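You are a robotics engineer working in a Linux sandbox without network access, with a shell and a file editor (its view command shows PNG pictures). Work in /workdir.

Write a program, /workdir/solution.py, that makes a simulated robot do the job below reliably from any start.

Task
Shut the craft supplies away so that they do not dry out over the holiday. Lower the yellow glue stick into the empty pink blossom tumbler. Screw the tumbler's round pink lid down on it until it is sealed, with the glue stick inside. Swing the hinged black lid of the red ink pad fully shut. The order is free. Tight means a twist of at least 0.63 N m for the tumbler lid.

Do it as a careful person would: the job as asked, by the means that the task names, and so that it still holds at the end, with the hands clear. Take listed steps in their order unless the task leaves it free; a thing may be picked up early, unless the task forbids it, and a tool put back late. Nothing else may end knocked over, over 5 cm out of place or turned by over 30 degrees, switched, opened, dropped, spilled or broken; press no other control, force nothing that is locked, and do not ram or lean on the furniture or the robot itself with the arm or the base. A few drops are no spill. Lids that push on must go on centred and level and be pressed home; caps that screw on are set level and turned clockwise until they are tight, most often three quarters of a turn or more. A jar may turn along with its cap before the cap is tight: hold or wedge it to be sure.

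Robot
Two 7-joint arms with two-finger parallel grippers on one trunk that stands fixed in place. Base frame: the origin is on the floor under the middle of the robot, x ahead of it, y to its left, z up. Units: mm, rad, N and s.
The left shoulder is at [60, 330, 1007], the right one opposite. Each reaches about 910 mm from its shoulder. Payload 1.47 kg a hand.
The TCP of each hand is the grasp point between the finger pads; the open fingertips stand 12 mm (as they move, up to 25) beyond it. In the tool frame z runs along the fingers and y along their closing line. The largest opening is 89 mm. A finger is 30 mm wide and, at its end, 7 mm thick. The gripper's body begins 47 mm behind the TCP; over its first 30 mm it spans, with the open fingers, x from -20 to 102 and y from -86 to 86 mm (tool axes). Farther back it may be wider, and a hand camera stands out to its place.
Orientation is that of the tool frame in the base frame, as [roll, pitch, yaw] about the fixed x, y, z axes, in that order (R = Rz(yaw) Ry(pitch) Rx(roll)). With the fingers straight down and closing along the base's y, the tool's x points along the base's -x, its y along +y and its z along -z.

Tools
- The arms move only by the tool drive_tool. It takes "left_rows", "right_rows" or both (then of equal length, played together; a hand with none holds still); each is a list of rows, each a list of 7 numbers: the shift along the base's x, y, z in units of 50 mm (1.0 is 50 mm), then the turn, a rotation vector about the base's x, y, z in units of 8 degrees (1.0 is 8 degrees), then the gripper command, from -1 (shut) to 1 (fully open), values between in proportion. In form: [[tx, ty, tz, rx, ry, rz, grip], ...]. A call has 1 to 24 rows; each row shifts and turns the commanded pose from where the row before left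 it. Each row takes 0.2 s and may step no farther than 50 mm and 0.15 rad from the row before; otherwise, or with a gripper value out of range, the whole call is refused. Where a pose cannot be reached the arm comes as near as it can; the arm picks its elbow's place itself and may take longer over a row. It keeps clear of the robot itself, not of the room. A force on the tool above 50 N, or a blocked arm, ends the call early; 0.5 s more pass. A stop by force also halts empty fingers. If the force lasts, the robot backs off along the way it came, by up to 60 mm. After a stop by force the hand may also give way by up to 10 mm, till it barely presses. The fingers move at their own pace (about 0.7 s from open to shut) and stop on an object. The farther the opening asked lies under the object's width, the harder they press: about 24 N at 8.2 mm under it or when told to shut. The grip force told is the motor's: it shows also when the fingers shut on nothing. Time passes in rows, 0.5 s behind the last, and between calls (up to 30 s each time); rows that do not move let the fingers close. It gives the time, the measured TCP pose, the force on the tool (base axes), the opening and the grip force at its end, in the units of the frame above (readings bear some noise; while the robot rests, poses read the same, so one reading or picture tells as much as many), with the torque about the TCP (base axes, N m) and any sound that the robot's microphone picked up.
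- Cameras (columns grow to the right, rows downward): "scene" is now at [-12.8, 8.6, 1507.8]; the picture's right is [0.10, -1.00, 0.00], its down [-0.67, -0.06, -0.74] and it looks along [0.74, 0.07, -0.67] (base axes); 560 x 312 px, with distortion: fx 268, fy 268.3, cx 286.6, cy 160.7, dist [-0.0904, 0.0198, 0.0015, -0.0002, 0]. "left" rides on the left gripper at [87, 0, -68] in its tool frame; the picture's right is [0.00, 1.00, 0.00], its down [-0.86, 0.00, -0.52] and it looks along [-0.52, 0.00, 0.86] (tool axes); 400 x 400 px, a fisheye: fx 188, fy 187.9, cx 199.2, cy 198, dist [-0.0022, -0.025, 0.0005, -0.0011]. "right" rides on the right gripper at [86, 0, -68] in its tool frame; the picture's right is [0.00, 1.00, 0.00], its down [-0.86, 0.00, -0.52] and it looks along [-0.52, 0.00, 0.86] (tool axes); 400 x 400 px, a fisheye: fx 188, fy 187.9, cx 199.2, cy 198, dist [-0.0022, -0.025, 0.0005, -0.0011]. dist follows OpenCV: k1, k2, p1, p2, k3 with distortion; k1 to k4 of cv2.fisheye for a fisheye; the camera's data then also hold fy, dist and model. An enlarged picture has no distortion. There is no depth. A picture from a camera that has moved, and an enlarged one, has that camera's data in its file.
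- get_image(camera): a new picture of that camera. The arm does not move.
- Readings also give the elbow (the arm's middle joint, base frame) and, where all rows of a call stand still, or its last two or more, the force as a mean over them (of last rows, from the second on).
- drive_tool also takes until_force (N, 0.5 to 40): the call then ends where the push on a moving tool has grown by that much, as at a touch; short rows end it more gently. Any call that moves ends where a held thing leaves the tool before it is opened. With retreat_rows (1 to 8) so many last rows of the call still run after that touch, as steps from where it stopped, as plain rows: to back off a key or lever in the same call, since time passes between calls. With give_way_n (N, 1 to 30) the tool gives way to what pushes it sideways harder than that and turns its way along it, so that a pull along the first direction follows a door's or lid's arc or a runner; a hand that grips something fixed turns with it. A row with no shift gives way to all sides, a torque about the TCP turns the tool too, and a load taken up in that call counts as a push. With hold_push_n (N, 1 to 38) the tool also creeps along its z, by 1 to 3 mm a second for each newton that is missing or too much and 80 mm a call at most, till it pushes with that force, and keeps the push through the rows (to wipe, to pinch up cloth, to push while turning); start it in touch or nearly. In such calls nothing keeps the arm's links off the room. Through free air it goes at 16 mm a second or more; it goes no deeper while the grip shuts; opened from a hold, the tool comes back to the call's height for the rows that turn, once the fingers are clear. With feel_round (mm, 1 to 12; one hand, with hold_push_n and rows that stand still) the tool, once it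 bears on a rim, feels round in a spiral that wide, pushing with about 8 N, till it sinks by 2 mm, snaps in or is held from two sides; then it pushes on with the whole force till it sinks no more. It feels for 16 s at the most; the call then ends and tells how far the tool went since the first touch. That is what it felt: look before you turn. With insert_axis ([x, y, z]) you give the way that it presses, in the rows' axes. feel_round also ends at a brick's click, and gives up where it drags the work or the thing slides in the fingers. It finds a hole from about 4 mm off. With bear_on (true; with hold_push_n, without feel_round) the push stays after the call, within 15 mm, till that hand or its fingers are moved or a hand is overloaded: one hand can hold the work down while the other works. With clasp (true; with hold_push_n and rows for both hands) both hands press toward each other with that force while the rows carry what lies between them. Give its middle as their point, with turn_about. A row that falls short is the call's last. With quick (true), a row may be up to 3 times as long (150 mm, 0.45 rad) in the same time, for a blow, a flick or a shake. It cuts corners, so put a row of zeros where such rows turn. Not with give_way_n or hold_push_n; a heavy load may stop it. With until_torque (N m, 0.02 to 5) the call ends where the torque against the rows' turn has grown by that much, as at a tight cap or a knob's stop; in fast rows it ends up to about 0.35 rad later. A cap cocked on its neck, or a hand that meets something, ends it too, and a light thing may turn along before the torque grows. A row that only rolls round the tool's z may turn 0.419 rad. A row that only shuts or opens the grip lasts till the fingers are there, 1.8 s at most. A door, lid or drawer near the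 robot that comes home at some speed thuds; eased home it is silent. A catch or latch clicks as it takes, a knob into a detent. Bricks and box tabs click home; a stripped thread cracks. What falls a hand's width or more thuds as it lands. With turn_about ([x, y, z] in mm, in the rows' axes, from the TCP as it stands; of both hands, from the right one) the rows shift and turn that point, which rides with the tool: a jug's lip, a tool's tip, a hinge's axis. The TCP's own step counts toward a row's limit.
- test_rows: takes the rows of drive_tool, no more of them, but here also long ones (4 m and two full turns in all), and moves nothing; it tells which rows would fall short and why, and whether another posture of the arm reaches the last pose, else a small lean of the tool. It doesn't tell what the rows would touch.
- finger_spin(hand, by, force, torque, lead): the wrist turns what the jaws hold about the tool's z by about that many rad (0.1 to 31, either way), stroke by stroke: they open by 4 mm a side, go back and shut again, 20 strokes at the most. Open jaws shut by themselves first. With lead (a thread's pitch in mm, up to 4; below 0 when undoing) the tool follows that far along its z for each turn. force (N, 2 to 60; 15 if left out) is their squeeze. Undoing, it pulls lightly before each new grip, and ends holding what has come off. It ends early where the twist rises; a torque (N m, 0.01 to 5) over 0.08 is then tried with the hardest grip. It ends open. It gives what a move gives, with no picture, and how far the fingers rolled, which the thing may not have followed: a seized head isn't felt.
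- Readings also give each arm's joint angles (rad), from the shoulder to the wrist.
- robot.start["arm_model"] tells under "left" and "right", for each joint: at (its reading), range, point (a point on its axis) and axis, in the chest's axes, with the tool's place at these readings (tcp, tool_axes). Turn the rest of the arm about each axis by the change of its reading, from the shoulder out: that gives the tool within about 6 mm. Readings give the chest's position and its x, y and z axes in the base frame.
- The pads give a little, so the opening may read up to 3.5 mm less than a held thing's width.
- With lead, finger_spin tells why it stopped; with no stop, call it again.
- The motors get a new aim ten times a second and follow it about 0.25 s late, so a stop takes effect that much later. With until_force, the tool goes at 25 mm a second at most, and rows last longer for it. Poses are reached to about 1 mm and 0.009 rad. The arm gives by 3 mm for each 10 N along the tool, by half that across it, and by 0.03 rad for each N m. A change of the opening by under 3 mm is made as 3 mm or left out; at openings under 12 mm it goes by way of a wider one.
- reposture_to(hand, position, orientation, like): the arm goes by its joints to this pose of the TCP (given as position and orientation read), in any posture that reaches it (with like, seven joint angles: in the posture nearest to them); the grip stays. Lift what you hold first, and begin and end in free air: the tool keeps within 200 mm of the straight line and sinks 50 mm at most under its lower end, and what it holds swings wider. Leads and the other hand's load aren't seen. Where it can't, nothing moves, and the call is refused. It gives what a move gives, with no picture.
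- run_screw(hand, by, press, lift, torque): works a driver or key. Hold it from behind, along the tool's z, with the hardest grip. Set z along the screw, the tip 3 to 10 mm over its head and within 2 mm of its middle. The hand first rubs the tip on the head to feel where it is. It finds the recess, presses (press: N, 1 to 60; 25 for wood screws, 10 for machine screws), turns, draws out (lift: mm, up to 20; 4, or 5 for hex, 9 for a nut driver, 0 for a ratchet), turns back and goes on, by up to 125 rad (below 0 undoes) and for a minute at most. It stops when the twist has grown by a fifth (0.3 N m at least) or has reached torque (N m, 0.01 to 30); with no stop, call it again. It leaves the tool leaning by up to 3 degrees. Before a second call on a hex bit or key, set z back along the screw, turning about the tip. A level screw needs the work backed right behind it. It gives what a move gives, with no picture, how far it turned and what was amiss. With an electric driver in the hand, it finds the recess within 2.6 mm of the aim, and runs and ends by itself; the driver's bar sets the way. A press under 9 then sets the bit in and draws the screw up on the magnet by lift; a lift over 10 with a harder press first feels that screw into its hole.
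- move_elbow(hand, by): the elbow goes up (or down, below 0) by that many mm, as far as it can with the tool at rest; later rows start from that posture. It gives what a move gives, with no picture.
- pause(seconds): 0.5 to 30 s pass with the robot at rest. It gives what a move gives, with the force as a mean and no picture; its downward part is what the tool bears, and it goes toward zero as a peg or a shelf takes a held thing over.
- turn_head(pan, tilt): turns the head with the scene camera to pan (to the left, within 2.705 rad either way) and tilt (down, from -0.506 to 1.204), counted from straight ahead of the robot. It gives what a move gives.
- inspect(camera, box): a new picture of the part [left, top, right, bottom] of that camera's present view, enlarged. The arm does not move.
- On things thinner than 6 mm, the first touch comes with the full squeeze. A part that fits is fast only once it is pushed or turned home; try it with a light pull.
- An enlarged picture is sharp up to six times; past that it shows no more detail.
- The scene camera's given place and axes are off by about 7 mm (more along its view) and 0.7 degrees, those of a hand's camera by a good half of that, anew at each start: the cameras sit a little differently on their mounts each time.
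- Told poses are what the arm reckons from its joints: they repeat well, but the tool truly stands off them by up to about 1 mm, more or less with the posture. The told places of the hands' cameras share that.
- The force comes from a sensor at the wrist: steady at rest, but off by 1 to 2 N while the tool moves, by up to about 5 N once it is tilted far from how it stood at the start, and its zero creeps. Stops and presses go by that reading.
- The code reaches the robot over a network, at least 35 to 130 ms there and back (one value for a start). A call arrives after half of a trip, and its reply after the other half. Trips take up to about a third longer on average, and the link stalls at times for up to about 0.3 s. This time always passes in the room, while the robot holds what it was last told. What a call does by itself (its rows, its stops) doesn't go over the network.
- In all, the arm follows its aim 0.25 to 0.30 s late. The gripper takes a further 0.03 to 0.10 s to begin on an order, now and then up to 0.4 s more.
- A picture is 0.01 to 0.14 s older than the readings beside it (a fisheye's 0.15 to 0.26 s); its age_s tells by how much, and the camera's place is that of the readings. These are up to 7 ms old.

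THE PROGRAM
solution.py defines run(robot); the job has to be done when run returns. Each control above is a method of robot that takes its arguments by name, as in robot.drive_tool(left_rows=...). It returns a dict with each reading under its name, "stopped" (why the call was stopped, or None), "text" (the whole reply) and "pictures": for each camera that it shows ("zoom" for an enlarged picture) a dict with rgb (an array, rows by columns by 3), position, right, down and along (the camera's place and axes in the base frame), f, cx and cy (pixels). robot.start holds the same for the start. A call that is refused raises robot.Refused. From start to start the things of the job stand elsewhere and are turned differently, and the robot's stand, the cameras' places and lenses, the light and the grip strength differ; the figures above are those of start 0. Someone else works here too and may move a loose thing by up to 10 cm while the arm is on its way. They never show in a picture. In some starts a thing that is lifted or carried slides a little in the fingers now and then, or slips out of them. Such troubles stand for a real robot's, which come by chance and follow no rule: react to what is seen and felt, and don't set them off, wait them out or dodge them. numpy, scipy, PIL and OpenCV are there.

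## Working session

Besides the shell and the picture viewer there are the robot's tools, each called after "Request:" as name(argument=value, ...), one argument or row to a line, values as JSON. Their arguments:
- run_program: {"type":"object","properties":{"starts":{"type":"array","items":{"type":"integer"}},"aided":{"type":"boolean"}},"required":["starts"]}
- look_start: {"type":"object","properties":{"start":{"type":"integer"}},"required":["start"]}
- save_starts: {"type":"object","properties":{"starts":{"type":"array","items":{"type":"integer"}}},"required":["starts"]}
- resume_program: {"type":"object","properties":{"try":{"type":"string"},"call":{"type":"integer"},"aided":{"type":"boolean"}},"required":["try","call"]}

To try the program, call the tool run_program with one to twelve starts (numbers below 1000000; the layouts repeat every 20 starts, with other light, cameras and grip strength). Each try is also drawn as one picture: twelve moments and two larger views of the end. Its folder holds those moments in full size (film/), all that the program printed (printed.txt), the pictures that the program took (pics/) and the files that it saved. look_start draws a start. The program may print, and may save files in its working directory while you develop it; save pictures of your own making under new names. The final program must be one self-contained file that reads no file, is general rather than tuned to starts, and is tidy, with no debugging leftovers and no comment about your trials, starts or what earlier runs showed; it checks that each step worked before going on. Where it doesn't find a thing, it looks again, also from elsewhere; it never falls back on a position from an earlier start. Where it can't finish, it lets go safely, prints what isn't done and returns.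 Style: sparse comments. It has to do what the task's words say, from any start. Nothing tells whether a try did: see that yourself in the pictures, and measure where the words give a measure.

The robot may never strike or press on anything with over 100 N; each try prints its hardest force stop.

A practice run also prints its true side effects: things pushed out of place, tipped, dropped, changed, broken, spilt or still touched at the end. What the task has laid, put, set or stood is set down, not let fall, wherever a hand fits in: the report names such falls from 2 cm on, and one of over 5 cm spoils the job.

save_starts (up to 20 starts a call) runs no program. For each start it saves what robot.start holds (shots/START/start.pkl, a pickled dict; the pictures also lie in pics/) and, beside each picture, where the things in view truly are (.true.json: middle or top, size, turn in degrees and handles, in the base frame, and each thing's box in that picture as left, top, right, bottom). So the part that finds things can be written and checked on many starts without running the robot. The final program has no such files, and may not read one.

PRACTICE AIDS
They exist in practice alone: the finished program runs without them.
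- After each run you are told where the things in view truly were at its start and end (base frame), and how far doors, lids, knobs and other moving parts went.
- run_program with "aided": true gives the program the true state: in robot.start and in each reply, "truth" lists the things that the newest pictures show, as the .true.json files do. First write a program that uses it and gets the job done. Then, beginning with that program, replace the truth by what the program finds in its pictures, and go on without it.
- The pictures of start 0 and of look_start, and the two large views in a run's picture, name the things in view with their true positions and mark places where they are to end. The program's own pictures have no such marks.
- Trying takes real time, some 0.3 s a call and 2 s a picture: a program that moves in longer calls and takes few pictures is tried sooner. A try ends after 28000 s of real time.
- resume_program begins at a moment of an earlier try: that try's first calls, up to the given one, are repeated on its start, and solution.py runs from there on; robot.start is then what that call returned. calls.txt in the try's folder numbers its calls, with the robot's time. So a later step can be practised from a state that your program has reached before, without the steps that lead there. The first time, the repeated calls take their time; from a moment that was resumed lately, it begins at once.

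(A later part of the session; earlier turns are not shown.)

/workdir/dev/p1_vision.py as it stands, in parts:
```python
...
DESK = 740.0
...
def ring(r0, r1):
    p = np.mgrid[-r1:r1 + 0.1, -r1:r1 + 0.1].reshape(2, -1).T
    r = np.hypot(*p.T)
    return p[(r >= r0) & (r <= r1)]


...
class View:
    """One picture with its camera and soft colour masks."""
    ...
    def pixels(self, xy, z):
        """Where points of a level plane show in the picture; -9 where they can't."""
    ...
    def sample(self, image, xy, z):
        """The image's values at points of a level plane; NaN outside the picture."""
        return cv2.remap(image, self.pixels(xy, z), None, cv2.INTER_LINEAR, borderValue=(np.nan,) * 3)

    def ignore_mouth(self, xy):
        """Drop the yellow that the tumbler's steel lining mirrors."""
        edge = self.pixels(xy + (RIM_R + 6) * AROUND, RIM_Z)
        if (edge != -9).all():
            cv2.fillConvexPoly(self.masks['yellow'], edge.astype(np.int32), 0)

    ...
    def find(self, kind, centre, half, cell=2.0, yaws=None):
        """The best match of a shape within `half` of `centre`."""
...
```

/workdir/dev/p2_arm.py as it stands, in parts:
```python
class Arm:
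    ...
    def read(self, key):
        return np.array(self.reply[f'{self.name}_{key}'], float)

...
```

View /workdir/pics/a.png

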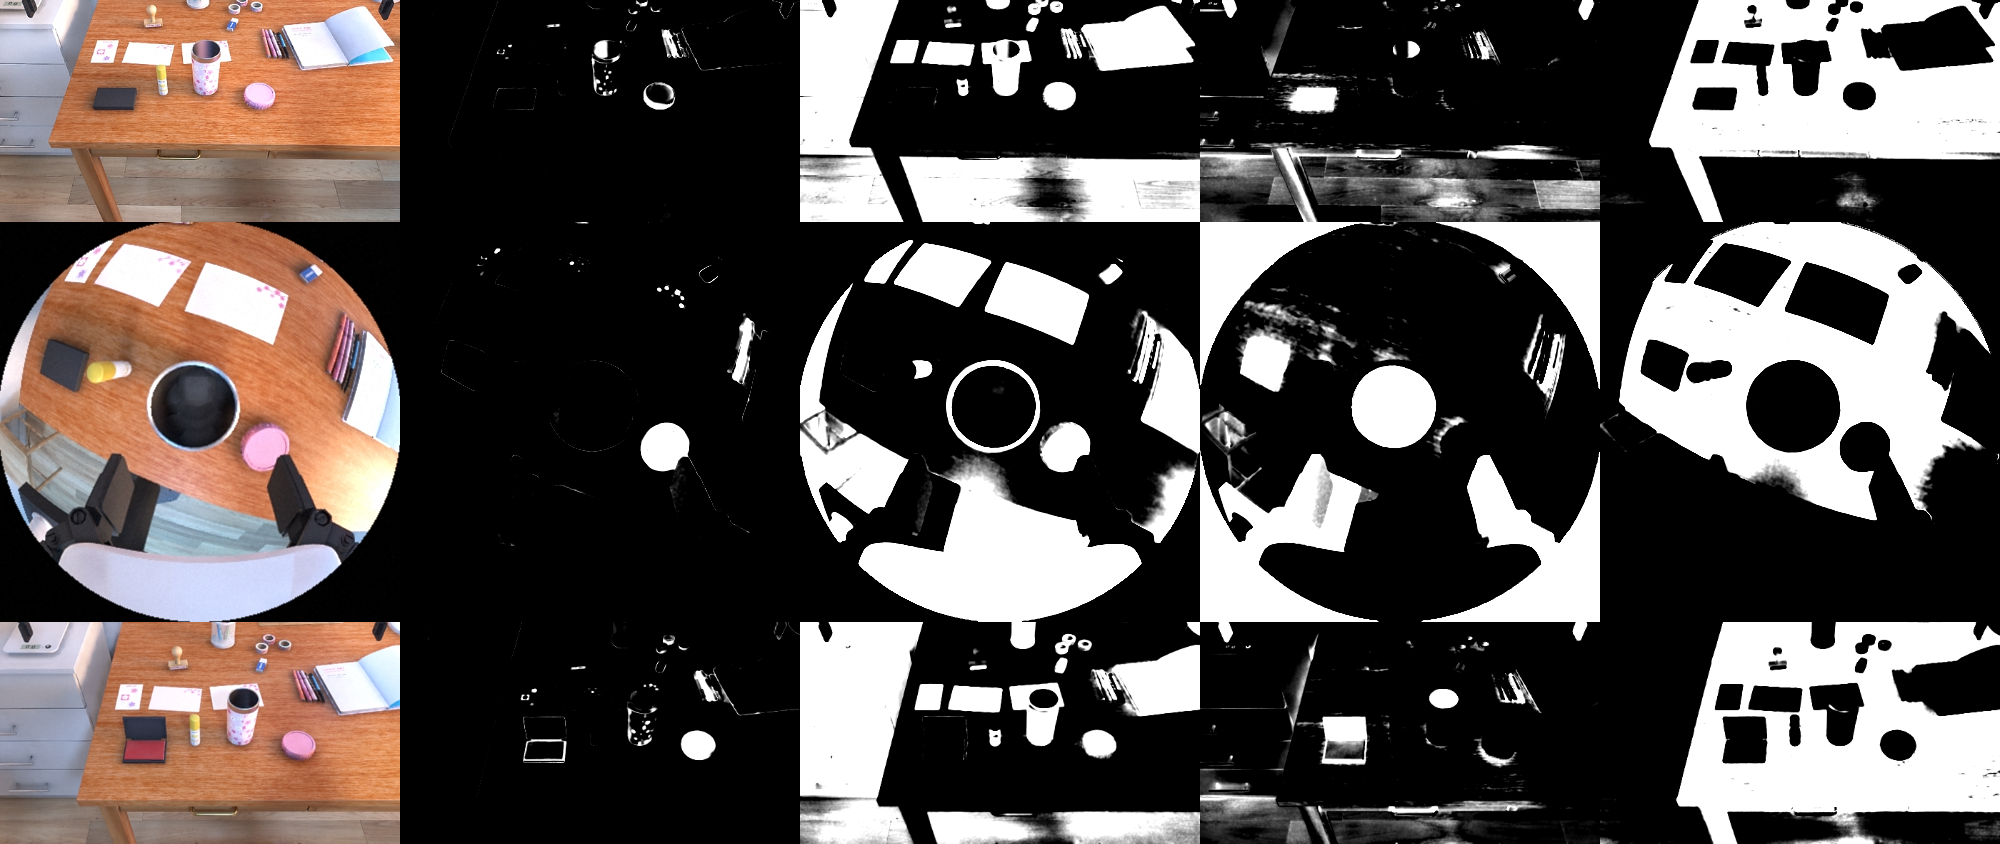

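```bash
cd /workdir; ls shots | wc -l; ls shots | tr '\n' ' '; ls shots/$(ls shots | head -1) shots/$(ls shots | head -1)/pics; cat dev/t9.py; cat dev/t6.py; python3 -c "
import json,glob
f=sorted(glob.glob('shots/*/pics/000_scene.true.json'))[0]; print(open(f).read()[:1500]); print(open(f.replace('.true','')).read())"; nproc
```

```text
20
0 1 10 11 12 13 14 15 16 17 18 19 2 3 4 5 6 7 8 9 shots/0:
pics
start.pkl

shots/0/pics:
000_left.json
000_left.png
000_left.true.json
000_right.json
000_right.png
000_right.true.json
000_scene.json
000_scene.png
000_scene.true.json
import sys, glob, json; sys.path.insert(0,'dev')
from p1_vision import *; from data import *
np.set_printoptions(linewidth=200, precision=1, suppress=True)
for run in sorted(glob.glob('runs/020_start*')+glob.glob('runs/018_start*')):
    fs=[f for f in sorted(glob.glob(run+'/pics/*zoom.json')) if json.load(open(f))['position'][2]>1300]
    v=View(pic('/workdir/'+fs[-2][:-5])); T=v.find('tumbler',[660,0],(300,520),4.0)
    v.ignore_mouth(T.xy)
    print(run[5:], fs[-2][-13:-5], f'{T.score:.2f}', *[f'{k} {(g:=v.find(k,[660,0],(300,520),4.0)).score:.2f} {g.xy-T.xy}' for k in ('stick','lying stick','capped tumbler','pad')])
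import sys, time; sys.path.insert(0,'dev')
from p1_vision import *; from data import *
np.set_printoptions(linewidth=200, precision=1, suppress=True)
R = recs()
def second(v,k,t,half=130):
    best=None
    for d in ([110,0],[-110,0],[0,110],[0,-110],[110,110],[110,-110],[-110,110],[-110,-110]):
        g=v.find(k,t+np.array(d),60)
        if best is None or g.score>best.score: best=g
    return best.score
for s, r in R.items():
    T = np.array(r['zoom']['truth']['blossom tumbler']['centre'][:2])
    v = View(r['zoom']['pic']); g=v.find('tumbler',[660,0],(300,520),4.0)
    sec=max(v.find('tumbler',T+d,h,4.0).score for d,h in (([0,330],(300,260)),([0,-330],(300,260)),([230,0],(160,100)),([-230,0],(160,100))))
    print(s, f'scene {g.score:.2f} {g.xy-T} 2nd {sec:.2f}', end=' || ')
    T2 = np.array(r['rim']['truth']['blossom tumbler']['centre'][:2])
    for tag in ('rim','rimz'):
        v = View(r[tag]['pic']); g = v.find('mouth', T2, 130)
        xy, m, ag = fit_circle([(v, v.outline(g))], g, np.zeros(6))
        print(f'{g.score:.2f}', xy - T2, f'{ag:.2f} 2nd {second(v,"mouth",T2):.2f}', end=' | ')
    print()
T=np.array([544.,-72])
for n in ('040_right','044_zoom','046_zoom','050_zoom','064_right','074_right','080_right'):
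    v=View(pic('014_start5/pics/'+n)); g=v.find('mouth',T,130); xy, m, ag = fit_circle([(v, v.outline(g))], g, np.zeros(6))
    print(n,f'{g.score:.2f}', xy - T, f'{ag:.2f} 2nd {second(v,"mouth",T):.2f}')
v=View(pic('014_start5/pics/078_zoom')); print(v.find('tumbler',[660,0],(300,520),4.0))
{"time_s": 0.0, "things": [{"name": "glue stick", "centre": [770.0, 20.0, 788.0], "size": [25.0, 24.0, 97.0], "yaw": -90.0, "tilt": 0, "foot_top_z": [740.0, 837.0], "box": [300, 154, 308, 176]}, {"name": "tumbler", "top": [790.0, -100.0, 744.0], "size": [46.0, 46.0], "yaw": -90.0}, {"name": "blossom tumbler", "centre": [790.0, -100.0, 811.0], "size": [78.0, 76.0, 142.0], "yaw": -90.0, "tilt": 0, "foot_top_z": [740.0, 882.0], "box": [325, 140, 348, 178]}, {"name": "ink pad lid", "centre": [784.0, 150.0, 784.0], "handles": [[787.0, 150.0, 819.0]], "moves": "turns", "axis": [0.0, 1.0, 0.0], "pivot": [771.0, 150.0, 748.0], "now": 100.6, "shut_open": [0.0, 180.0], "box": [259, 154, 286, 172]}]}
{"position": [-12.8, 8.6, 1507.8], "right": [0.0957, -0.9954, 0.0], "down": [-0.6671, -0.0641, -0.7422], "along": [0.7388, 0.071, -0.6702], "f": 268.0, "cx": 286.6, "cy": 160.7, "fy": 268.3, "dist": [-0.0904, 0.0198, 0.0015, -0.0002, 0], "model": "radial", "age_s": 0.022}
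2
```

Request:
save_starts(
  starts=[1000,1001,1002,1003,1004,1005,1006,1007,1008,1009,1010,1011,1012,1013,1014,1015,1016,1017,1018,1019],
)

```text
shots/1000: start.pkl, pics/000_scene.true.json, pics/000_right.true.json, pics/000_left.true.json
shots/1001: start.pkl, pics/000_scene.true.json, pics/000_right.true.json, pics/000_left.true.json
shots/1002: start.pkl, pics/000_scene.true.json, pics/000_right.true.json, pics/000_left.true.json
shots/1003: start.pkl, pics/000_scene.true.json, pics/000_right.true.json, pics/000_left.true.json
shots/1004: start.pkl, pics/000_scene.true.json, pics/000_right.true.json, pics/000_left.true.json
shots/1005: start.pkl, pics/000_scene.true.json, pics/000_right.true.json, pics/000_left.true.json
shots/1006: start.pkl, pics/000_scene.true.json, pics/000_right.true.json, pics/000_left.true.json
shots/1007: start.pkl, pics/000_scene.true.json, pics/000_right.true.json, pics/000_left.true.json
shots/1008: start.pkl, pics/000_scene.true.json, pics/000_right.true.json, pics/000_left.true.json
shots/1009: start.pkl, pics/000_scene.true.json, pics/000_right.true.json, pics/000_left.true.json
shots/1010: start.pkl, pics/000_scene.true.json, pics/000_right.true.json, pics/000_left.true.json
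shots/1011: start.pkl, pics/000_scene.true.json, pics/000_right.true.json, pics/000_left.true.json
shots/1012: start.pkl, pics/000_scene.true.json, pics/000_right.true.json, pics/000_left.true.json
shots/1013: start.pkl, pics/000_scene.true.json, pics/000_right.true.json, pics/000_left.true.json
shots/1014: start.pkl, pics/000_scene.true.json, pics/000_right.true.json, pics/000_left.true.json
shots/1015: start.pkl, pics/000_scene.true.json, pics/000_right.true.json, pics/000_left.true.json
shots/1016: start.pkl, pics/000_scene.true.json, pics/000_right.true.json, pics/000_left.true.json
shots/1017: start.pkl, pics/000_scene.true.json, pics/000_right.true.json, pics/000_left.true.json
shots/1018: start.pkl, pics/000_scene.true.json, pics/000_right.true.json, pics/000_left.true.json
shots/1019: start.pkl, pics/000_scene.true.json, pics/000_right.true.json, pics/000_left.true.json
```

Request:
save_starts(
  starts=[1020,1021,1022,1023,1024,1025,1026,1027,1028,1029,1030,1031,1032,1033,1034,1035,1036,1037,1038,1039],
)

```text
shots/1020: start.pkl, pics/000_scene.true.json, pics/000_right.true.json, pics/000_left.true.json
shots/1021: start.pkl, pics/000_scene.true.json, pics/000_right.true.json, pics/000_left.true.json
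shots/1022: start.pkl, pics/000_scene.true.json, pics/000_right.true.json, pics/000_left.true.json
shots/1023: start.pkl, pics/000_scene.true.json, pics/000_right.true.json, pics/000_left.true.json
shots/1024: start.pkl, pics/000_scene.true.json, pics/000_right.true.json, pics/000_left.true.json
shots/1025: start.pkl, pics/000_scene.true.json, pics/000_right.true.json, pics/000_left.true.json
shots/1026: start.pkl, pics/000_scene.true.json, pics/000_right.true.json, pics/000_left.true.json
shots/1027: start.pkl, pics/000_scene.true.json, pics/000_right.true.json, pics/000_left.true.json
shots/1028: start.pkl, pics/000_scene.true.json, pics/000_right.true.json, pics/000_left.true.json
shots/1029: start.pkl, pics/000_scene.true.json, pics/000_right.true.json, pics/000_left.true.json
shots/1030: start.pkl, pics/000_scene.true.json, pics/000_right.true.json, pics/000_left.true.json
shots/1031: start.pkl, pics/000_scene.true.json, pics/000_right.true.json, pics/000_left.true.json
shots/1032: start.pkl, pics/000_scene.true.json, pics/000_right.true.json, pics/000_left.true.json
shots/1033: start.pkl, pics/000_scene.true.json, pics/000_right.true.json, pics/000_left.true.json
shots/1034: start.pkl, pics/000_scene.true.json, pics/000_right.true.json, pics/000_left.true.json
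shots/1035: start.pkl, pics/000_scene.true.json, pics/000_right.true.json, pics/000_left.true.json
shots/1036: start.pkl, pics/000_scene.true.json, pics/000_right.true.json, pics/000_left.true.json
shots/1037: start.pkl, pics/000_scene.true.json, pics/000_right.true.json, pics/000_left.true.json
shots/1038: start.pkl, pics/000_scene.true.json, pics/000_right.true.json, pics/000_left.true.json
shots/1039: start.pkl, pics/000_scene.true.json, pics/000_right.true.json, pics/000_left.true.json
```

Request:
save_starts(
  starts=[1040,1041,1042,1043,1044,1045,1046,1047,1048,1049,1050,1051,1052,1053,1054,1055,1056,1057,1058,1059],
)

```text
shots/1040: start.pkl, pics/000_scene.true.json, pics/000_right.true.json, pics/000_left.true.json
shots/1041: start.pkl, pics/000_scene.true.json, pics/000_right.true.json, pics/000_left.true.json
shots/1042: start.pkl, pics/000_scene.true.json, pics/000_right.true.json, pics/000_left.true.json
shots/1043: start.pkl, pics/000_scene.true.json, pics/000_right.true.json, pics/000_left.true.json
shots/1044: start.pkl, pics/000_scene.true.json, pics/000_right.true.json, pics/000_left.true.json
shots/1045: start.pkl, pics/000_scene.true.json, pics/000_right.true.json, pics/000_left.true.json
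shots/1046: start.pkl, pics/000_scene.true.json, pics/000_right.true.json, pics/000_left.true.json
shots/1047: start.pkl, pics/000_scene.true.json, pics/000_right.true.json, pics/000_left.true.json
shots/1048: start.pkl, pics/000_scene.true.json, pics/000_right.true.json, pics/000_left.true.json
shots/1049: start.pkl, pics/000_scene.true.json, pics/000_right.true.json, pics/000_left.true.json
shots/1050: start.pkl, pics/000_scene.true.json, pics/000_right.true.json, pics/000_left.true.json
shots/1051: start.pkl, pics/000_scene.true.json, pics/000_right.true.json, pics/000_left.true.json
shots/1052: start.pkl, pics/000_scene.true.json, pics/000_right.true.json, pics/000_left.true.json
shots/1053: start.pkl, pics/000_scene.true.json, pics/000_right.true.json, pics/000_left.true.json
shots/1054: start.pkl, pics/000_scene.true.json, pics/000_right.true.json, pics/000_left.true.json
shots/1055: start.pkl, pics/000_scene.true.json, pics/000_right.true.json, pics/000_left.true.json
shots/1056: start.pkl, pics/000_scene.true.json, pics/000_right.true.json, pics/000_left.true.json
shots/1057: start.pkl, pics/000_scene.true.json, pics/000_right.true.json, pics/000_left.true.json
shots/1058: start.pkl, pics/000_scene.true.json, pics/000_right.true.json, pics/000_left.true.json
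shots/1059: start.pkl, pics/000_scene.true.json, pics/000_right.true.json, pics/000_left.true.json
```

Request:
save_starts(
  starts=[1060,1061,1062,1063,1064,1065,1066,1067,1068,1069,1070,1071,1072,1073,1074,1075,1076,1077,1078,1079],
)

```text
shots/1060: start.pkl, pics/000_scene.true.json, pics/000_right.true.json, pics/000_left.true.json
shots/1061: start.pkl, pics/000_scene.true.json, pics/000_right.true.json, pics/000_left.true.json
shots/1062: start.pkl, pics/000_scene.true.json, pics/000_right.true.json, pics/000_left.true.json
shots/1063: start.pkl, pics/000_scene.true.json, pics/000_right.true.json, pics/000_left.true.json
shots/1064: start.pkl, pics/000_scene.true.json, pics/000_right.true.json, pics/000_left.true.json
shots/1065: start.pkl, pics/000_scene.true.json, pics/000_right.true.json, pics/000_left.true.json
shots/1066: start.pkl, pics/000_scene.true.json, pics/000_right.true.json, pics/000_left.true.json
shots/1067: start.pkl, pics/000_scene.true.json, pics/000_right.true.json, pics/000_left.true.json
shots/1068: start.pkl, pics/000_scene.true.json, pics/000_right.true.json, pics/000_left.true.json
shots/1069: start.pkl, pics/000_scene.true.json, pics/000_right.true.json, pics/000_left.true.json
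shots/1070: start.pkl, pics/000_scene.true.json, pics/000_right.true.json, pics/000_left.true.json
shots/1071: start.pkl, pics/000_scene.true.json, pics/000_right.true.json, pics/000_left.true.json
shots/1072: start.pkl, pics/000_scene.true.json, pics/000_right.true.json, pics/000_left.true.json
shots/1073: start.pkl, pics/000_scene.true.json, pics/000_right.true.json, pics/000_left.true.json
shots/1074: start.pkl, pics/000_scene.true.json, pics/000_right.true.json, pics/000_left.true.json
shots/1075: start.pkl, pics/000_scene.true.json, pics/000_right.true.json, pics/000_left.true.json
shots/1076: start.pkl, pics/000_scene.true.json, pics/000_right.true.json, pics/000_left.true.json
shots/1077: start.pkl, pics/000_scene.true.json, pics/000_right.true.json, pics/000_left.true.json
shots/1078: start.pkl, pics/000_scene.true.json, pics/000_right.true.json, pics/000_left.true.json
shots/1079: start.pkl, pics/000_scene.true.json, pics/000_right.true.json, pics/000_left.true.json
```

Request:
save_starts(
  starts=[1080,1081,1082,1083,1084,1085,1086,1087,1088,1089,1090,1091,1092,1093,1094,1095,1096,1097,1098,1099],
)

```text
shots/1080: start.pkl, pics/000_scene.true.json, pics/000_right.true.json, pics/000_left.true.json
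shots/1081: start.pkl, pics/000_scene.true.json, pics/000_right.true.json, pics/000_left.true.json
shots/1082: start.pkl, pics/000_scene.true.json, pics/000_right.true.json, pics/000_left.true.json
shots/1083: start.pkl, pics/000_scene.true.json, pics/000_right.true.json, pics/000_left.true.json
shots/1084: start.pkl, pics/000_scene.true.json, pics/000_right.true.json, pics/000_left.true.json
shots/1085: start.pkl, pics/000_scene.true.json, pics/000_right.true.json, pics/000_left.true.json
shots/1086: start.pkl, pics/000_scene.true.json, pics/000_right.true.json, pics/000_left.true.json
shots/1087: start.pkl, pics/000_scene.true.json, pics/000_right.true.json, pics/000_left.true.json
shots/1088: start.pkl, pics/000_scene.true.json, pics/000_right.true.json, pics/000_left.true.json
shots/1089: start.pkl, pics/000_scene.true.json, pics/000_right.true.json, pics/000_left.true.json
shots/1090: start.pkl, pics/000_scene.true.json, pics/000_right.true.json, pics/000_left.true.json
shots/1091: start.pkl, pics/000_scene.true.json, pics/000_right.true.json, pics/000_left.true.json
shots/1092: start.pkl, pics/000_scene.true.json, pics/000_right.true.json, pics/000_left.true.json
shots/1093: start.pkl, pics/000_scene.true.json, pics/000_right.true.json, pics/000_left.true.json
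shots/1094: start.pkl, pics/000_scene.true.json, pics/000_right.true.json, pics/000_left.true.json
shots/1095: start.pkl, pics/000_scene.true.json, pics/000_right.true.json, pics/000_left.true.json
shots/1096: start.pkl, pics/000_scene.true.json, pics/000_right.true.json, pics/000_left.true.json
shots/1097: start.pkl, pics/000_scene.true.json, pics/000_right.true.json, pics/000_left.true.json
shots/1098: start.pkl, pics/000_scene.true.json, pics/000_right.true.json, pics/000_left.true.json
shots/1099: start.pkl, pics/000_scene.true.json, pics/000_right.true.json, pics/000_left.true.json
```

Request:
save_starts(
  starts=[1100,1101,1102,1103,1104,1105,1106,1107,1108,1109,1110,1111,1112,1113,1114,1115,1116,1117,1118,1119],
)

```text
shots/1100: start.pkl, pics/000_scene.true.json, pics/000_right.true.json, pics/000_left.true.json
shots/1101: start.pkl, pics/000_scene.true.json, pics/000_right.true.json, pics/000_left.true.json
shots/1102: start.pkl, pics/000_scene.true.json, pics/000_right.true.json, pics/000_left.true.json
shots/1103: start.pkl, pics/000_scene.true.json, pics/000_right.true.json, pics/000_left.true.json
shots/1104: start.pkl, pics/000_scene.true.json, pics/000_right.true.json, pics/000_left.true.json
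shots/1105: start.pkl, pics/000_scene.true.json, pics/000_right.true.json, pics/000_left.true.json
shots/1106: start.pkl, pics/000_scene.true.json, pics/000_right.true.json, pics/000_left.true.json
shots/1107: start.pkl, pics/000_scene.true.json, pics/000_right.true.json, pics/000_left.true.json
shots/1108: start.pkl, pics/000_scene.true.json, pics/000_right.true.json, pics/000_left.true.json
shots/1109: start.pkl, pics/000_scene.true.json, pics/000_right.true.json, pics/000_left.true.json
shots/1110: start.pkl, pics/000_scene.true.json, pics/000_right.true.json, pics/000_left.true.json
shots/1111: start.pkl, pics/000_scene.true.json, pics/000_right.true.json, pics/000_left.true.json
shots/1112: start.pkl, pics/000_scene.true.json, pics/000_right.true.json, pics/000_left.true.json
shots/1113: start.pkl, pics/000_scene.true.json, pics/000_right.true.json, pics/000_left.true.json
shots/1114: start.pkl, pics/000_scene.true.json, pics/000_right.true.json, pics/000_left.true.json
shots/1115: start.pkl, pics/000_scene.true.json, pics/000_right.true.json, pics/000_left.true.json
shots/1116: start.pkl, pics/000_scene.true.json, pics/000_right.true.json, pics/000_left.true.json
shots/1117: start.pkl, pics/000_scene.true.json, pics/000_right.true.json, pics/000_left.true.json
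shots/1118: start.pkl, pics/000_scene.true.json, pics/000_right.true.json, pics/000_left.true.json
shots/1119: start.pkl, pics/000_scene.true.json, pics/000_right.true.json, pics/000_left.true.json
```

Request:
save_starts(
  starts=[1120,1121,1122,1123,1124,1125,1126,1127,1128,1129,1130,1131,1132,1133,1134,1135,1136,1137,1138,1139],
)

```text
shots/1120: start.pkl, pics/000_scene.true.json, pics/000_right.true.json, pics/000_left.true.json
shots/1121: start.pkl, pics/000_scene.true.json, pics/000_right.true.json, pics/000_left.true.json
shots/1122: start.pkl, pics/000_scene.true.json, pics/000_right.true.json, pics/000_left.true.json
shots/1123: start.pkl, pics/000_scene.true.json, pics/000_right.true.json, pics/000_left.true.json
shots/1124: start.pkl, pics/000_scene.true.json, pics/000_right.true.json, pics/000_left.true.json
shots/1125: start.pkl, pics/000_scene.true.json, pics/000_right.true.json, pics/000_left.true.json
shots/1126: start.pkl, pics/000_scene.true.json, pics/000_right.true.json, pics/000_left.true.json
shots/1127: start.pkl, pics/000_scene.true.json, pics/000_right.true.json, pics/000_left.true.json
shots/1128: start.pkl, pics/000_scene.true.json, pics/000_right.true.json, pics/000_left.true.json
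shots/1129: start.pkl, pics/000_scene.true.json, pics/000_right.true.json, pics/000_left.true.json
shots/1130: start.pkl, pics/000_scene.true.json, pics/000_right.true.json, pics/000_left.true.json
shots/1131: start.pkl, pics/000_scene.true.json, pics/000_right.true.json, pics/000_left.true.json
shots/1132: start.pkl, pics/000_scene.true.json, pics/000_right.true.json, pics/000_left.true.json
shots/1133: start.pkl, pics/000_scene.true.json, pics/000_right.true.json, pics/000_left.true.json
shots/1134: start.pkl, pics/000_scene.true.json, pics/000_right.true.json, pics/000_left.true.json
shots/1135: start.pkl, pics/000_scene.true.json, pics/000_right.true.json, pics/000_left.true.json
shots/1136: start.pkl, pics/000_scene.true.json, pics/000_right.true.json, pics/000_left.true.json
shots/1137: start.pkl, pics/000_scene.true.json, pics/000_right.true.json, pics/000_left.true.json
shots/1138: start.pkl, pics/000_scene.true.json, pics/000_right.true.json, pics/000_left.true.json
shots/1139: start.pkl, pics/000_scene.true.json, pics/000_right.true.json, pics/000_left.true.json
```

```bash
cd /workdir; cat > dev/shots.py <<'E'
import pickle, glob, json, numpy as np, cv2
LAY = {0:(790,-100),1:(790,-150),2:(740,0),15:(740,0),3:(640,-50),9:(640,-50),4:(740,-150),5:(640,-100),10:(640,-100),16:(640,-100),6:(690,-50),7:(690,-150),8:(740,50),11:(790,-50),12:(740,-100),13:(740,-50),14:(590,0),17:(690,0),18:(590,-150),19:(640,0)}
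def starts(): return sorted(int(d.split('/')[-1]) for d in glob.glob('/workdir/shots/*'))
def truth(s):
    T=np.array(LAY[s%20],float); return {'tumbler':T,'stick':T+[-20,120],'lid':T+[-40,-150],'pad':T+[-56,250]}
def load(s): return pickle.load(open(f'/workdir/shots/{s}/start.pkl','rb'))['pictures']
def zoom(p):
    """emulate the program's zoomed view at pan 0, tilt .85"""
    K=np.array([[p['f'],0,p['cx']],[0,p['fy'],p['cy']],[0,0,1]]); A=np.array([p[k] for k in('right','down','along')])
    t=0.85; B=np.array([[0,-1,0],[-np.sin(t),0,-np.cos(t)],[np.cos(t),0,-np.sin(t)]])
    f=538; N=np.array([[f,0,280],[0,f,156],[0,0,1.]])
    m=cv2.initUndistortRectifyMap(K,np.array(p['dist'],float),B@A.T,N,(560,312),cv2.CV_32FC1)
    return dict(rgb=cv2.remap(p['rgb'],*m,cv2.INTER_CUBIC),position=p['position'],right=B[0],down=B[1],along=B[2],f=f,cx=280,cy=156)
E
cat > dev/t10.py <<'E'
import sys; sys.path.insert(0,'dev')
from p1_vision import *; from shots import *
from multiprocessing import Pool
cv2.setNumThreads(1)
def one(s):
    v=View(zoom(load(s)['scene'])); T=truth(s); out={}
    for k,n in (('tumbler','tumbler'),('capped tumbler','tumbler'),('lid','lid'),('stick','stick'),('pad','pad')):
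        if k=='stick': v.ignore_mouth(out['xy'])
        g=v.find(k,np.array([660.,0]),(300,520),4.0); out[k]=(g.score,np.linalg.norm(g.xy-T[n]))
        if k=='tumbler': out['xy']=g.xy
    return s,out
with Pool(2) as P: R=P.map(one,starts())
for k in ('tumbler','capped tumbler','lid','stick','pad'):
    L=sorted((o[k][0],s,o[k][1]) for s,o in R)
    if k[0]=='c': L=L[::-1]
    print(k,'median %.2f'%L[len(L)//2][0],' '.join(f'{s}:{a:.2f}' for a,s,e in L[:12]),'| far:',' '.join(f'{s}:{e:.0f}({a:.2f})' for a,s,e in L if e>35 and k[0]!='c'))
E
time python3 dev/t10.py
```

```text
tumbler median 0.87 1115:0.40 1052:0.55 1000:0.55 1084:0.59 1062:0.65 1008:0.67 1057:0.70 1006:0.72 1109:0.74 1013:0.75 1011:0.75 1126:0.75 | far: 
capped tumbler median 0.12 1062:0.42 1103:0.42 1024:0.41 1028:0.40 1022:0.39 1019:0.39 15:0.37 1088:0.36 1064:0.36 1094:0.36 1077:0.36 1013:0.36 | far: 
lid median 0.82 1115:0.42 1000:0.45 1057:0.53 1031:0.65 1032:0.67 1092:0.67 1001:0.68 1111:0.68 1120:0.69 1064:0.69 1112:0.70 1006:0.71 | far: 1000:201(0.45) 1057:204(0.53) 1031:163(0.65) 1032:154(0.67) 1001:148(0.68) 1111:167(0.68) 1112:44(0.70) 1021:160(0.72) 16:36(0.73)
stick median 0.77 1060:0.29 1:0.33 1021:0.33 1011:0.36 1020:0.37 1041:0.44 1071:0.45 0:0.47 1052:0.47 1088:0.51 1132:0.51 1051:0.52 | far: 1106:37(0.81) 1017:41(0.86)
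pad median 0.78 1121:0.17 1057:0.23 1080:0.28 1104:0.31 1061:0.33 8:0.34 1001:0.37 1:0.37 13:0.42 1101:0.44 1040:0.45 1100:0.46 | far: 1061:43(0.33) 1040:37(0.45) 1017:36(0.82)
real	0m46.236s
user	1m26.523s
sys	0m3.556s
```

```bash
cd /workdir; cat > dev/t11.py <<'E'
import sys; sys.path.insert(0,'dev')
from p1_vision import *; from shots import *
from PIL import Image
rows=[]
for s in map(int,sys.argv[2:]):
    v=View(zoom(load(s)['scene'])); T=truth(s)['tumbler']
    c=v.pixels((T+[0,50])[None],DESK+50)[0].astype(int); sl=(slice(max(c[1]-65,0),max(c[1]-65,0)+130),slice(max(c[0]-160,0),max(c[0]-160,0)+320))
    ims=[v.pic['rgb'].copy()]+[np.repeat((v.masks[k]*255).astype(np.uint8)[...,None],3,2) for k in sys.argv[1].split(',')]
    ims=[np.ascontiguousarray(i[sl]) for i in ims]; cv2.putText(ims[0],str(s),(2,12),0,.45,(0,0,255),1)
    rows.append(np.hstack(ims))
Image.fromarray(np.vstack(rows)).save('pics/a.png')
E
python3 dev/t11.py pink,yellow,red,dark 1115 1000 1057 1031 1121 1080 1060 1021 1104
```

```text
(no output)
```

View /workdir/pics/a.png

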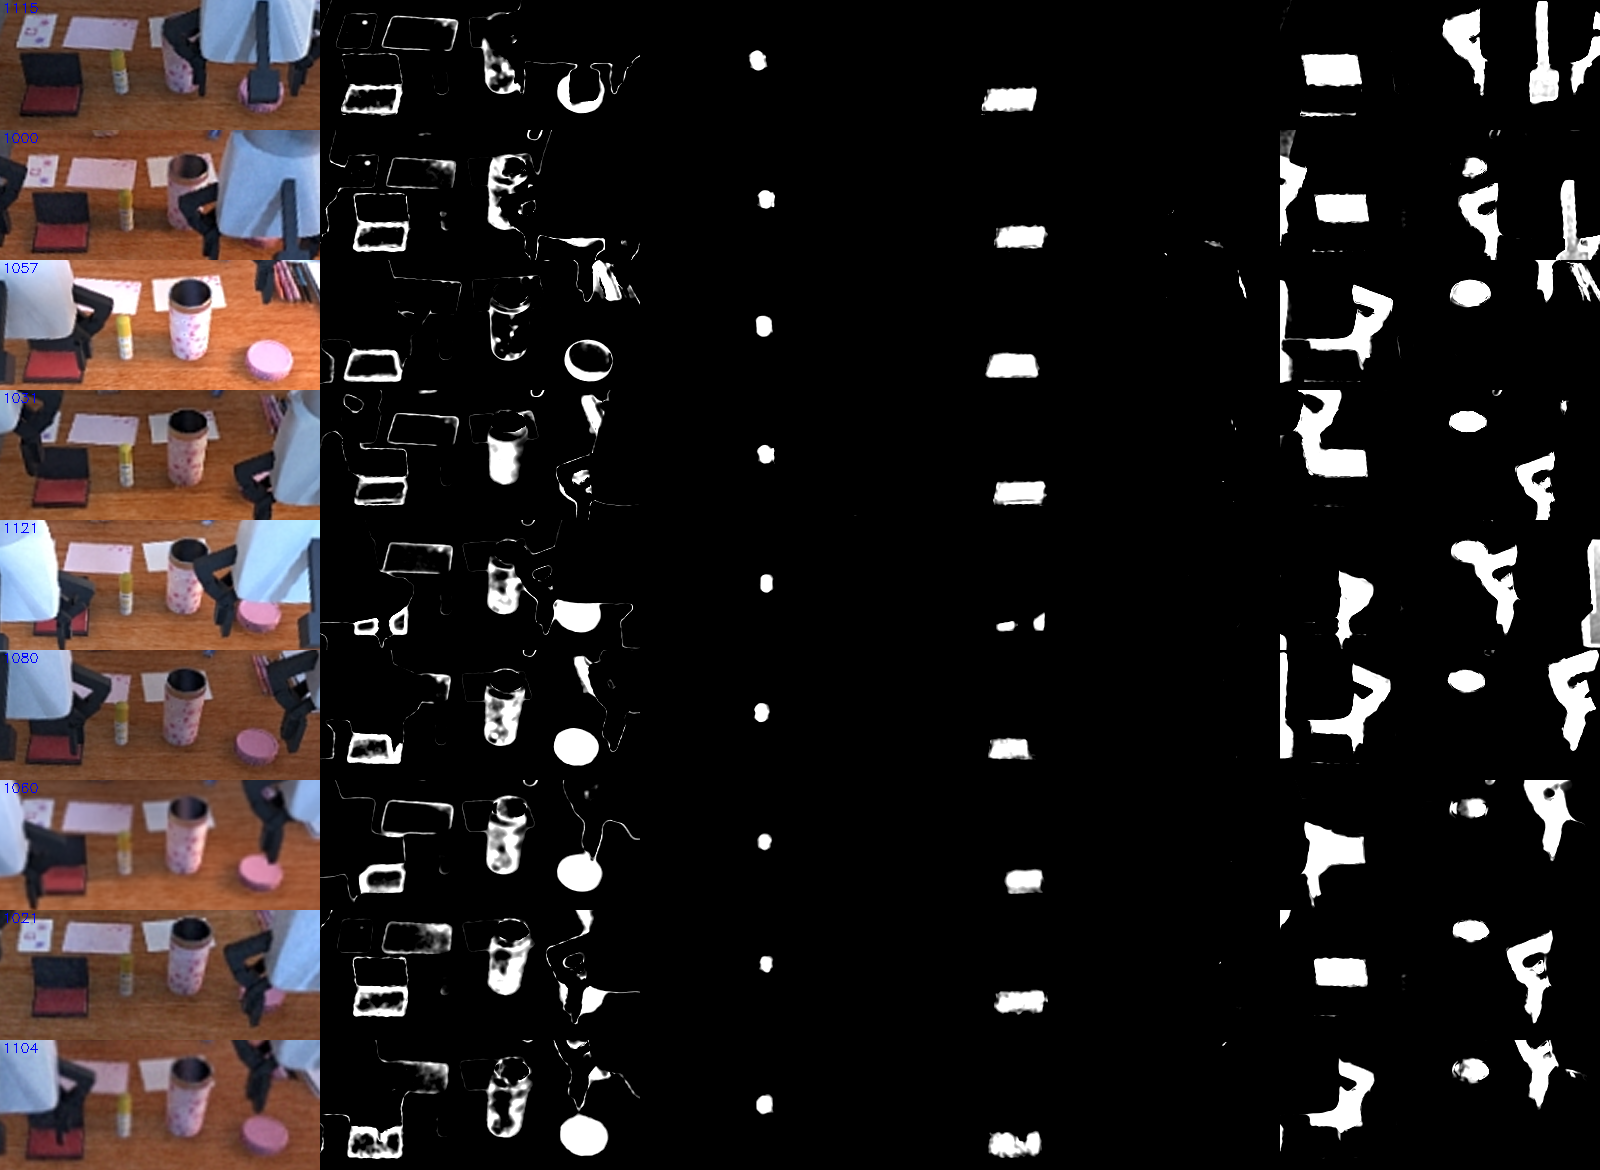

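```bash
cd /workdir; cat > dev/t12.py <<'E'
import sys; sys.path.insert(0,'dev')
from p1_vision import *; from shots import *
import matplotlib; matplotlib.use('Agg'); import matplotlib.pyplot as plt
np.set_printoptions(linewidth=200, precision=2, suppress=True)
D={k:[] for k in('lid','body','card','card2','wood','red')}
rows=[]
for s in starts():
    P=load(s); T=truth(s)
    v=View(zoom(P['scene'])); g=v.find('tumbler',T['tumbler'],44,4.0); off=g.xy-T['tumbler']
    log=np.log(v.rgb+6); a,b=log[...,0]-log[...,1],log[...,2]-log[...,1]
    wood=(abs(a-.47)<.2)&(abs(b+.36)<.22); aw,bw=np.median(a[wood]),np.median(b[wood])
    def at(xy,z,r): 
        c=v.sample(v.rgb,(xy+off+ring(0,r))[None],DESK+z)[0]; m=np.nanmedian(c,0); sd=np.nanstd(np.log(c+6),0).max(); l=np.log(m+6); return m,l[0]-l[1],l[2]-l[1],sd
    for k,(xy,z,r) in dict(lid=(T['lid'],22,22),body=(T['tumbler'],30,22),card=(T['tumbler']+[160,0],0,1),card2=(T['tumbler']+[150,180],0,18),red=(T['pad']+[-12,0],14,8)).items():
        m,a_,b_,sd=at(xy,z,r)
        if sd<(.3 if k=='body' else .08): D[k].append((a_,b_,aw,bw,*m,s))
    D['wood'].append((aw,bw,aw,bw,*np.median(v.rgb[wood],0),s))
fig,ax=plt.subplots(1,2,figsize=(15,7))
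for k,d in D.items():
    if k=='card': continue
    d=np.array(d); clip=d[:,4]>250
    for x,A,B in ((ax[0],d[:,0],d[:,1]),(ax[1],d[:,0]-d[:,2]+.45,d[:,1]-d[:,3]-.32)):
        p=x.scatter(A[~clip],B[~clip],s=12,label=k); x.scatter(A[clip],B[clip],s=40,marker='x',color=p.get_facecolor()); x.grid(True); x.legend()
plt.tight_layout(); plt.savefig('pics/a.png',dpi=90)
d=np.array(D['lid']); print(d[np.argsort(d[:,0]-d[:,2])][:8]); d=np.array(D['card2']); print(d[np.argsort(-d[:,0]+d[:,2])][:5])
E
python3 dev/t12.py
```

```text
Traceback (most recent call last):
  File "/workdir/dev/t12.py", line 3, in <module>
    import matplotlib; matplotlib.use('Agg'); import matplotlib.pyplot as plt
    ^^^^^^^^^^^^^^^^^
ModuleNotFoundError: No module named 'matplotlib'
```

View /workdir/pics/a.png

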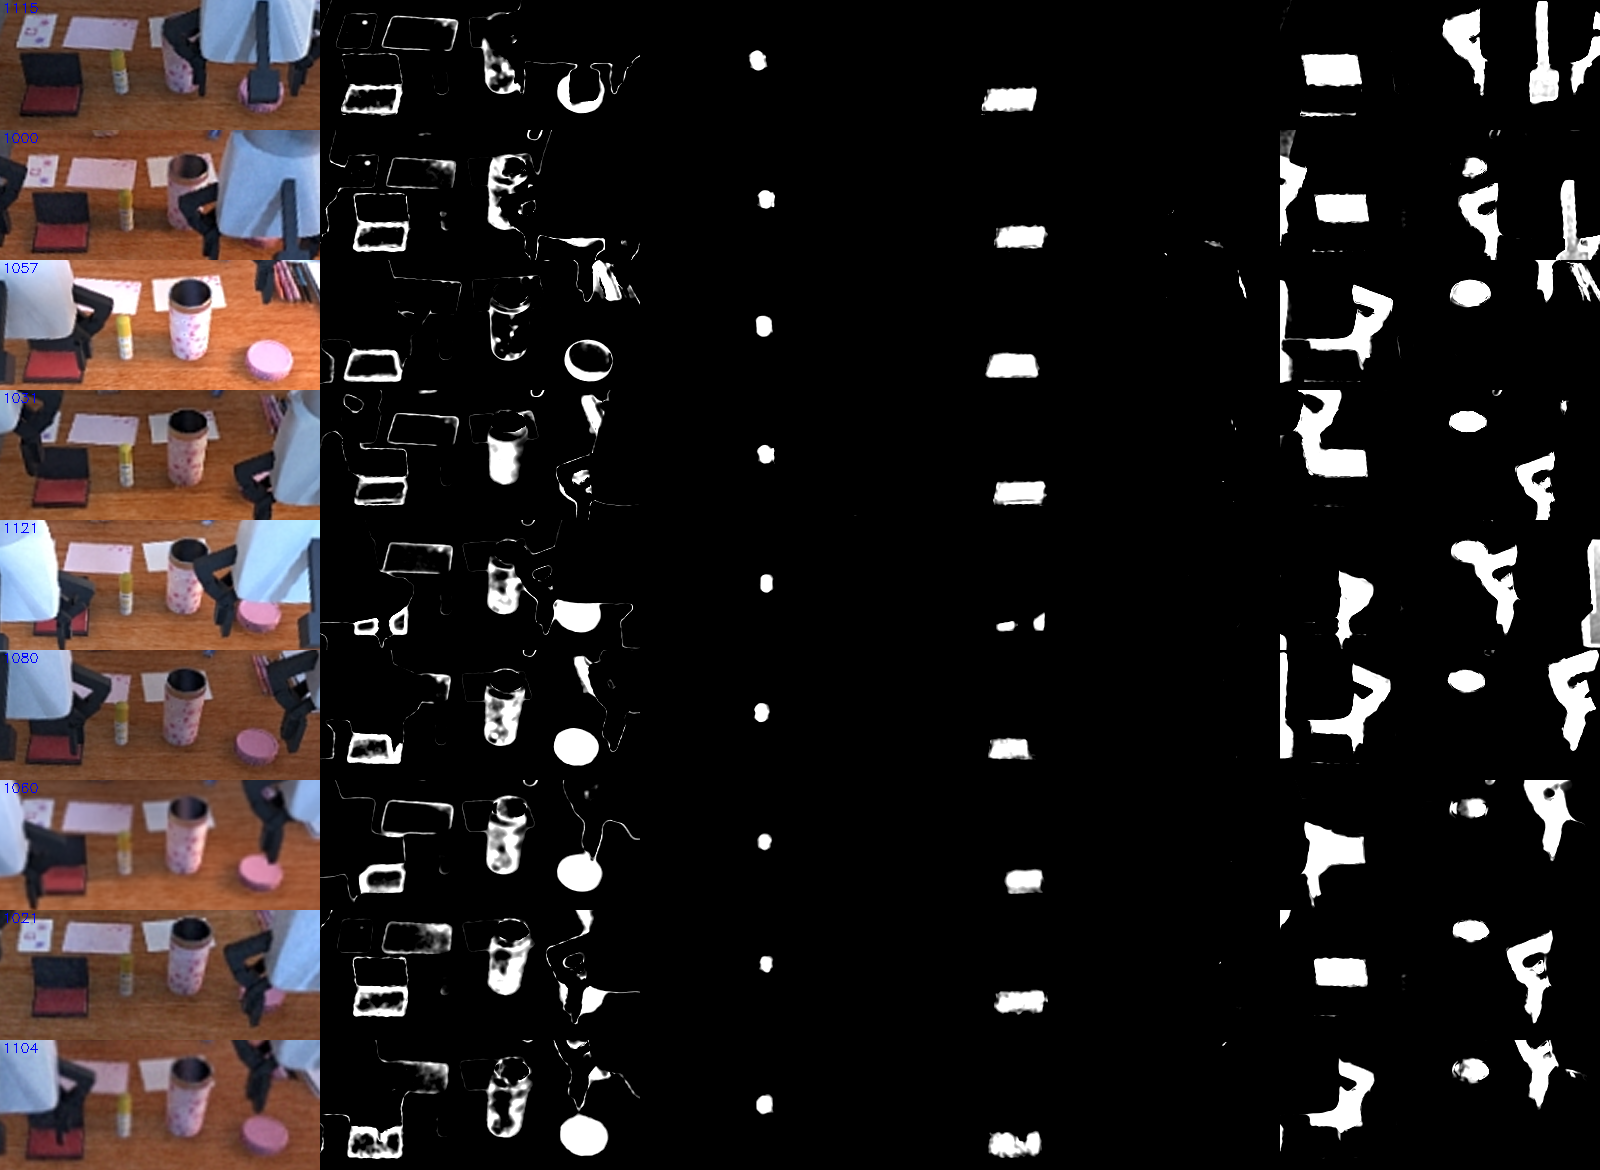

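```bash
cd /workdir; python3 - <<'E'
s=open('dev/t12.py').read()
s=s.replace("import matplotlib; matplotlib.use('Agg'); import matplotlib.pyplot as plt\n","")
i=s.index('fig,ax'); j=s.index("d=np.array(D['lid'])")
s=s[:i]+'''
im=np.full((500,1400,3),255,np.uint8)
def px(a,b,o): return int(o+(a+.3)*430), int(480-(b+.7)*430)
for o in (0,700):
    for a in np.arange(-.2,1.3,.2): cv2.line(im,px(a,-.7,o),px(a,.4,o),(220,)*3); cv2.putText(im,f'{a:.1f}',px(a,-.73,o),0,.4,(0,0,0))
    for b in np.arange(-.6,.41,.2): cv2.line(im,px(-.3,b,o),px(1.25,b,o),(220,)*3); cv2.putText(im,f'{b:.1f}',px(-.3,b,o),0,.4,(0,0,0))
for k,c in dict(lid=(255,0,255),body=(0,160,0),card2=(255,100,0),wood=(0,100,160),red=(0,0,255)).items():
    for d in D[k]:
        for o,A,B in ((0,d[0],d[1]),(700,d[0]-d[2]+.45,d[1]-d[3]-.32)):
            cv2.circle(im,px(A,B,o),5 if d[4]>250 else 2,c,1 if d[4]>250 else -1)
cv2.imwrite('pics/a.png',im)
'''+s[j:]
open('dev/t12.py','w').write(s)
E
python3 dev/t12.py
```

```text
[[   0.16    0.16    0.51   -0.44  254.72  216.39  254.75 1057.  ]
 [   0.29    0.25    0.48   -0.4   239.12  177.07  229.76 1109.  ]
 [   0.17    0.36    0.33   -0.33  175.01  146.93  213.61 1079.  ]
 [   0.32    0.3     0.47   -0.39  212.49  152.22  207.03 1054.  ]
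 [   0.34    0.27    0.49   -0.43  196.83  138.22  183.53 1019.  ]
 [   0.32    0.24    0.47   -0.39  225.96  162.26  208.82 1003.  ]
 [   0.31    0.33    0.46   -0.35  193.51  139.83  196.86 1015.  ]
 [   0.34    0.22    0.49   -0.44  251.51  176.96  221.18 1036.  ]]
[[   0.14    0.1     0.44   -0.41  204.92  178.04  197.54 1084.  ]
 [   0.17    0.15    0.49   -0.35  150.81  126.01  146.66 1081.  ]
 [   0.14    0.16    0.45   -0.33  173.29  150.33  177.96 1072.  ]
 [   0.24    0.07    0.56   -0.4   231.22  181.38  194.21 1082.  ]
 [   0.16    0.1     0.49   -0.38  192.06  162.21  179.47 1087.  ]]
```

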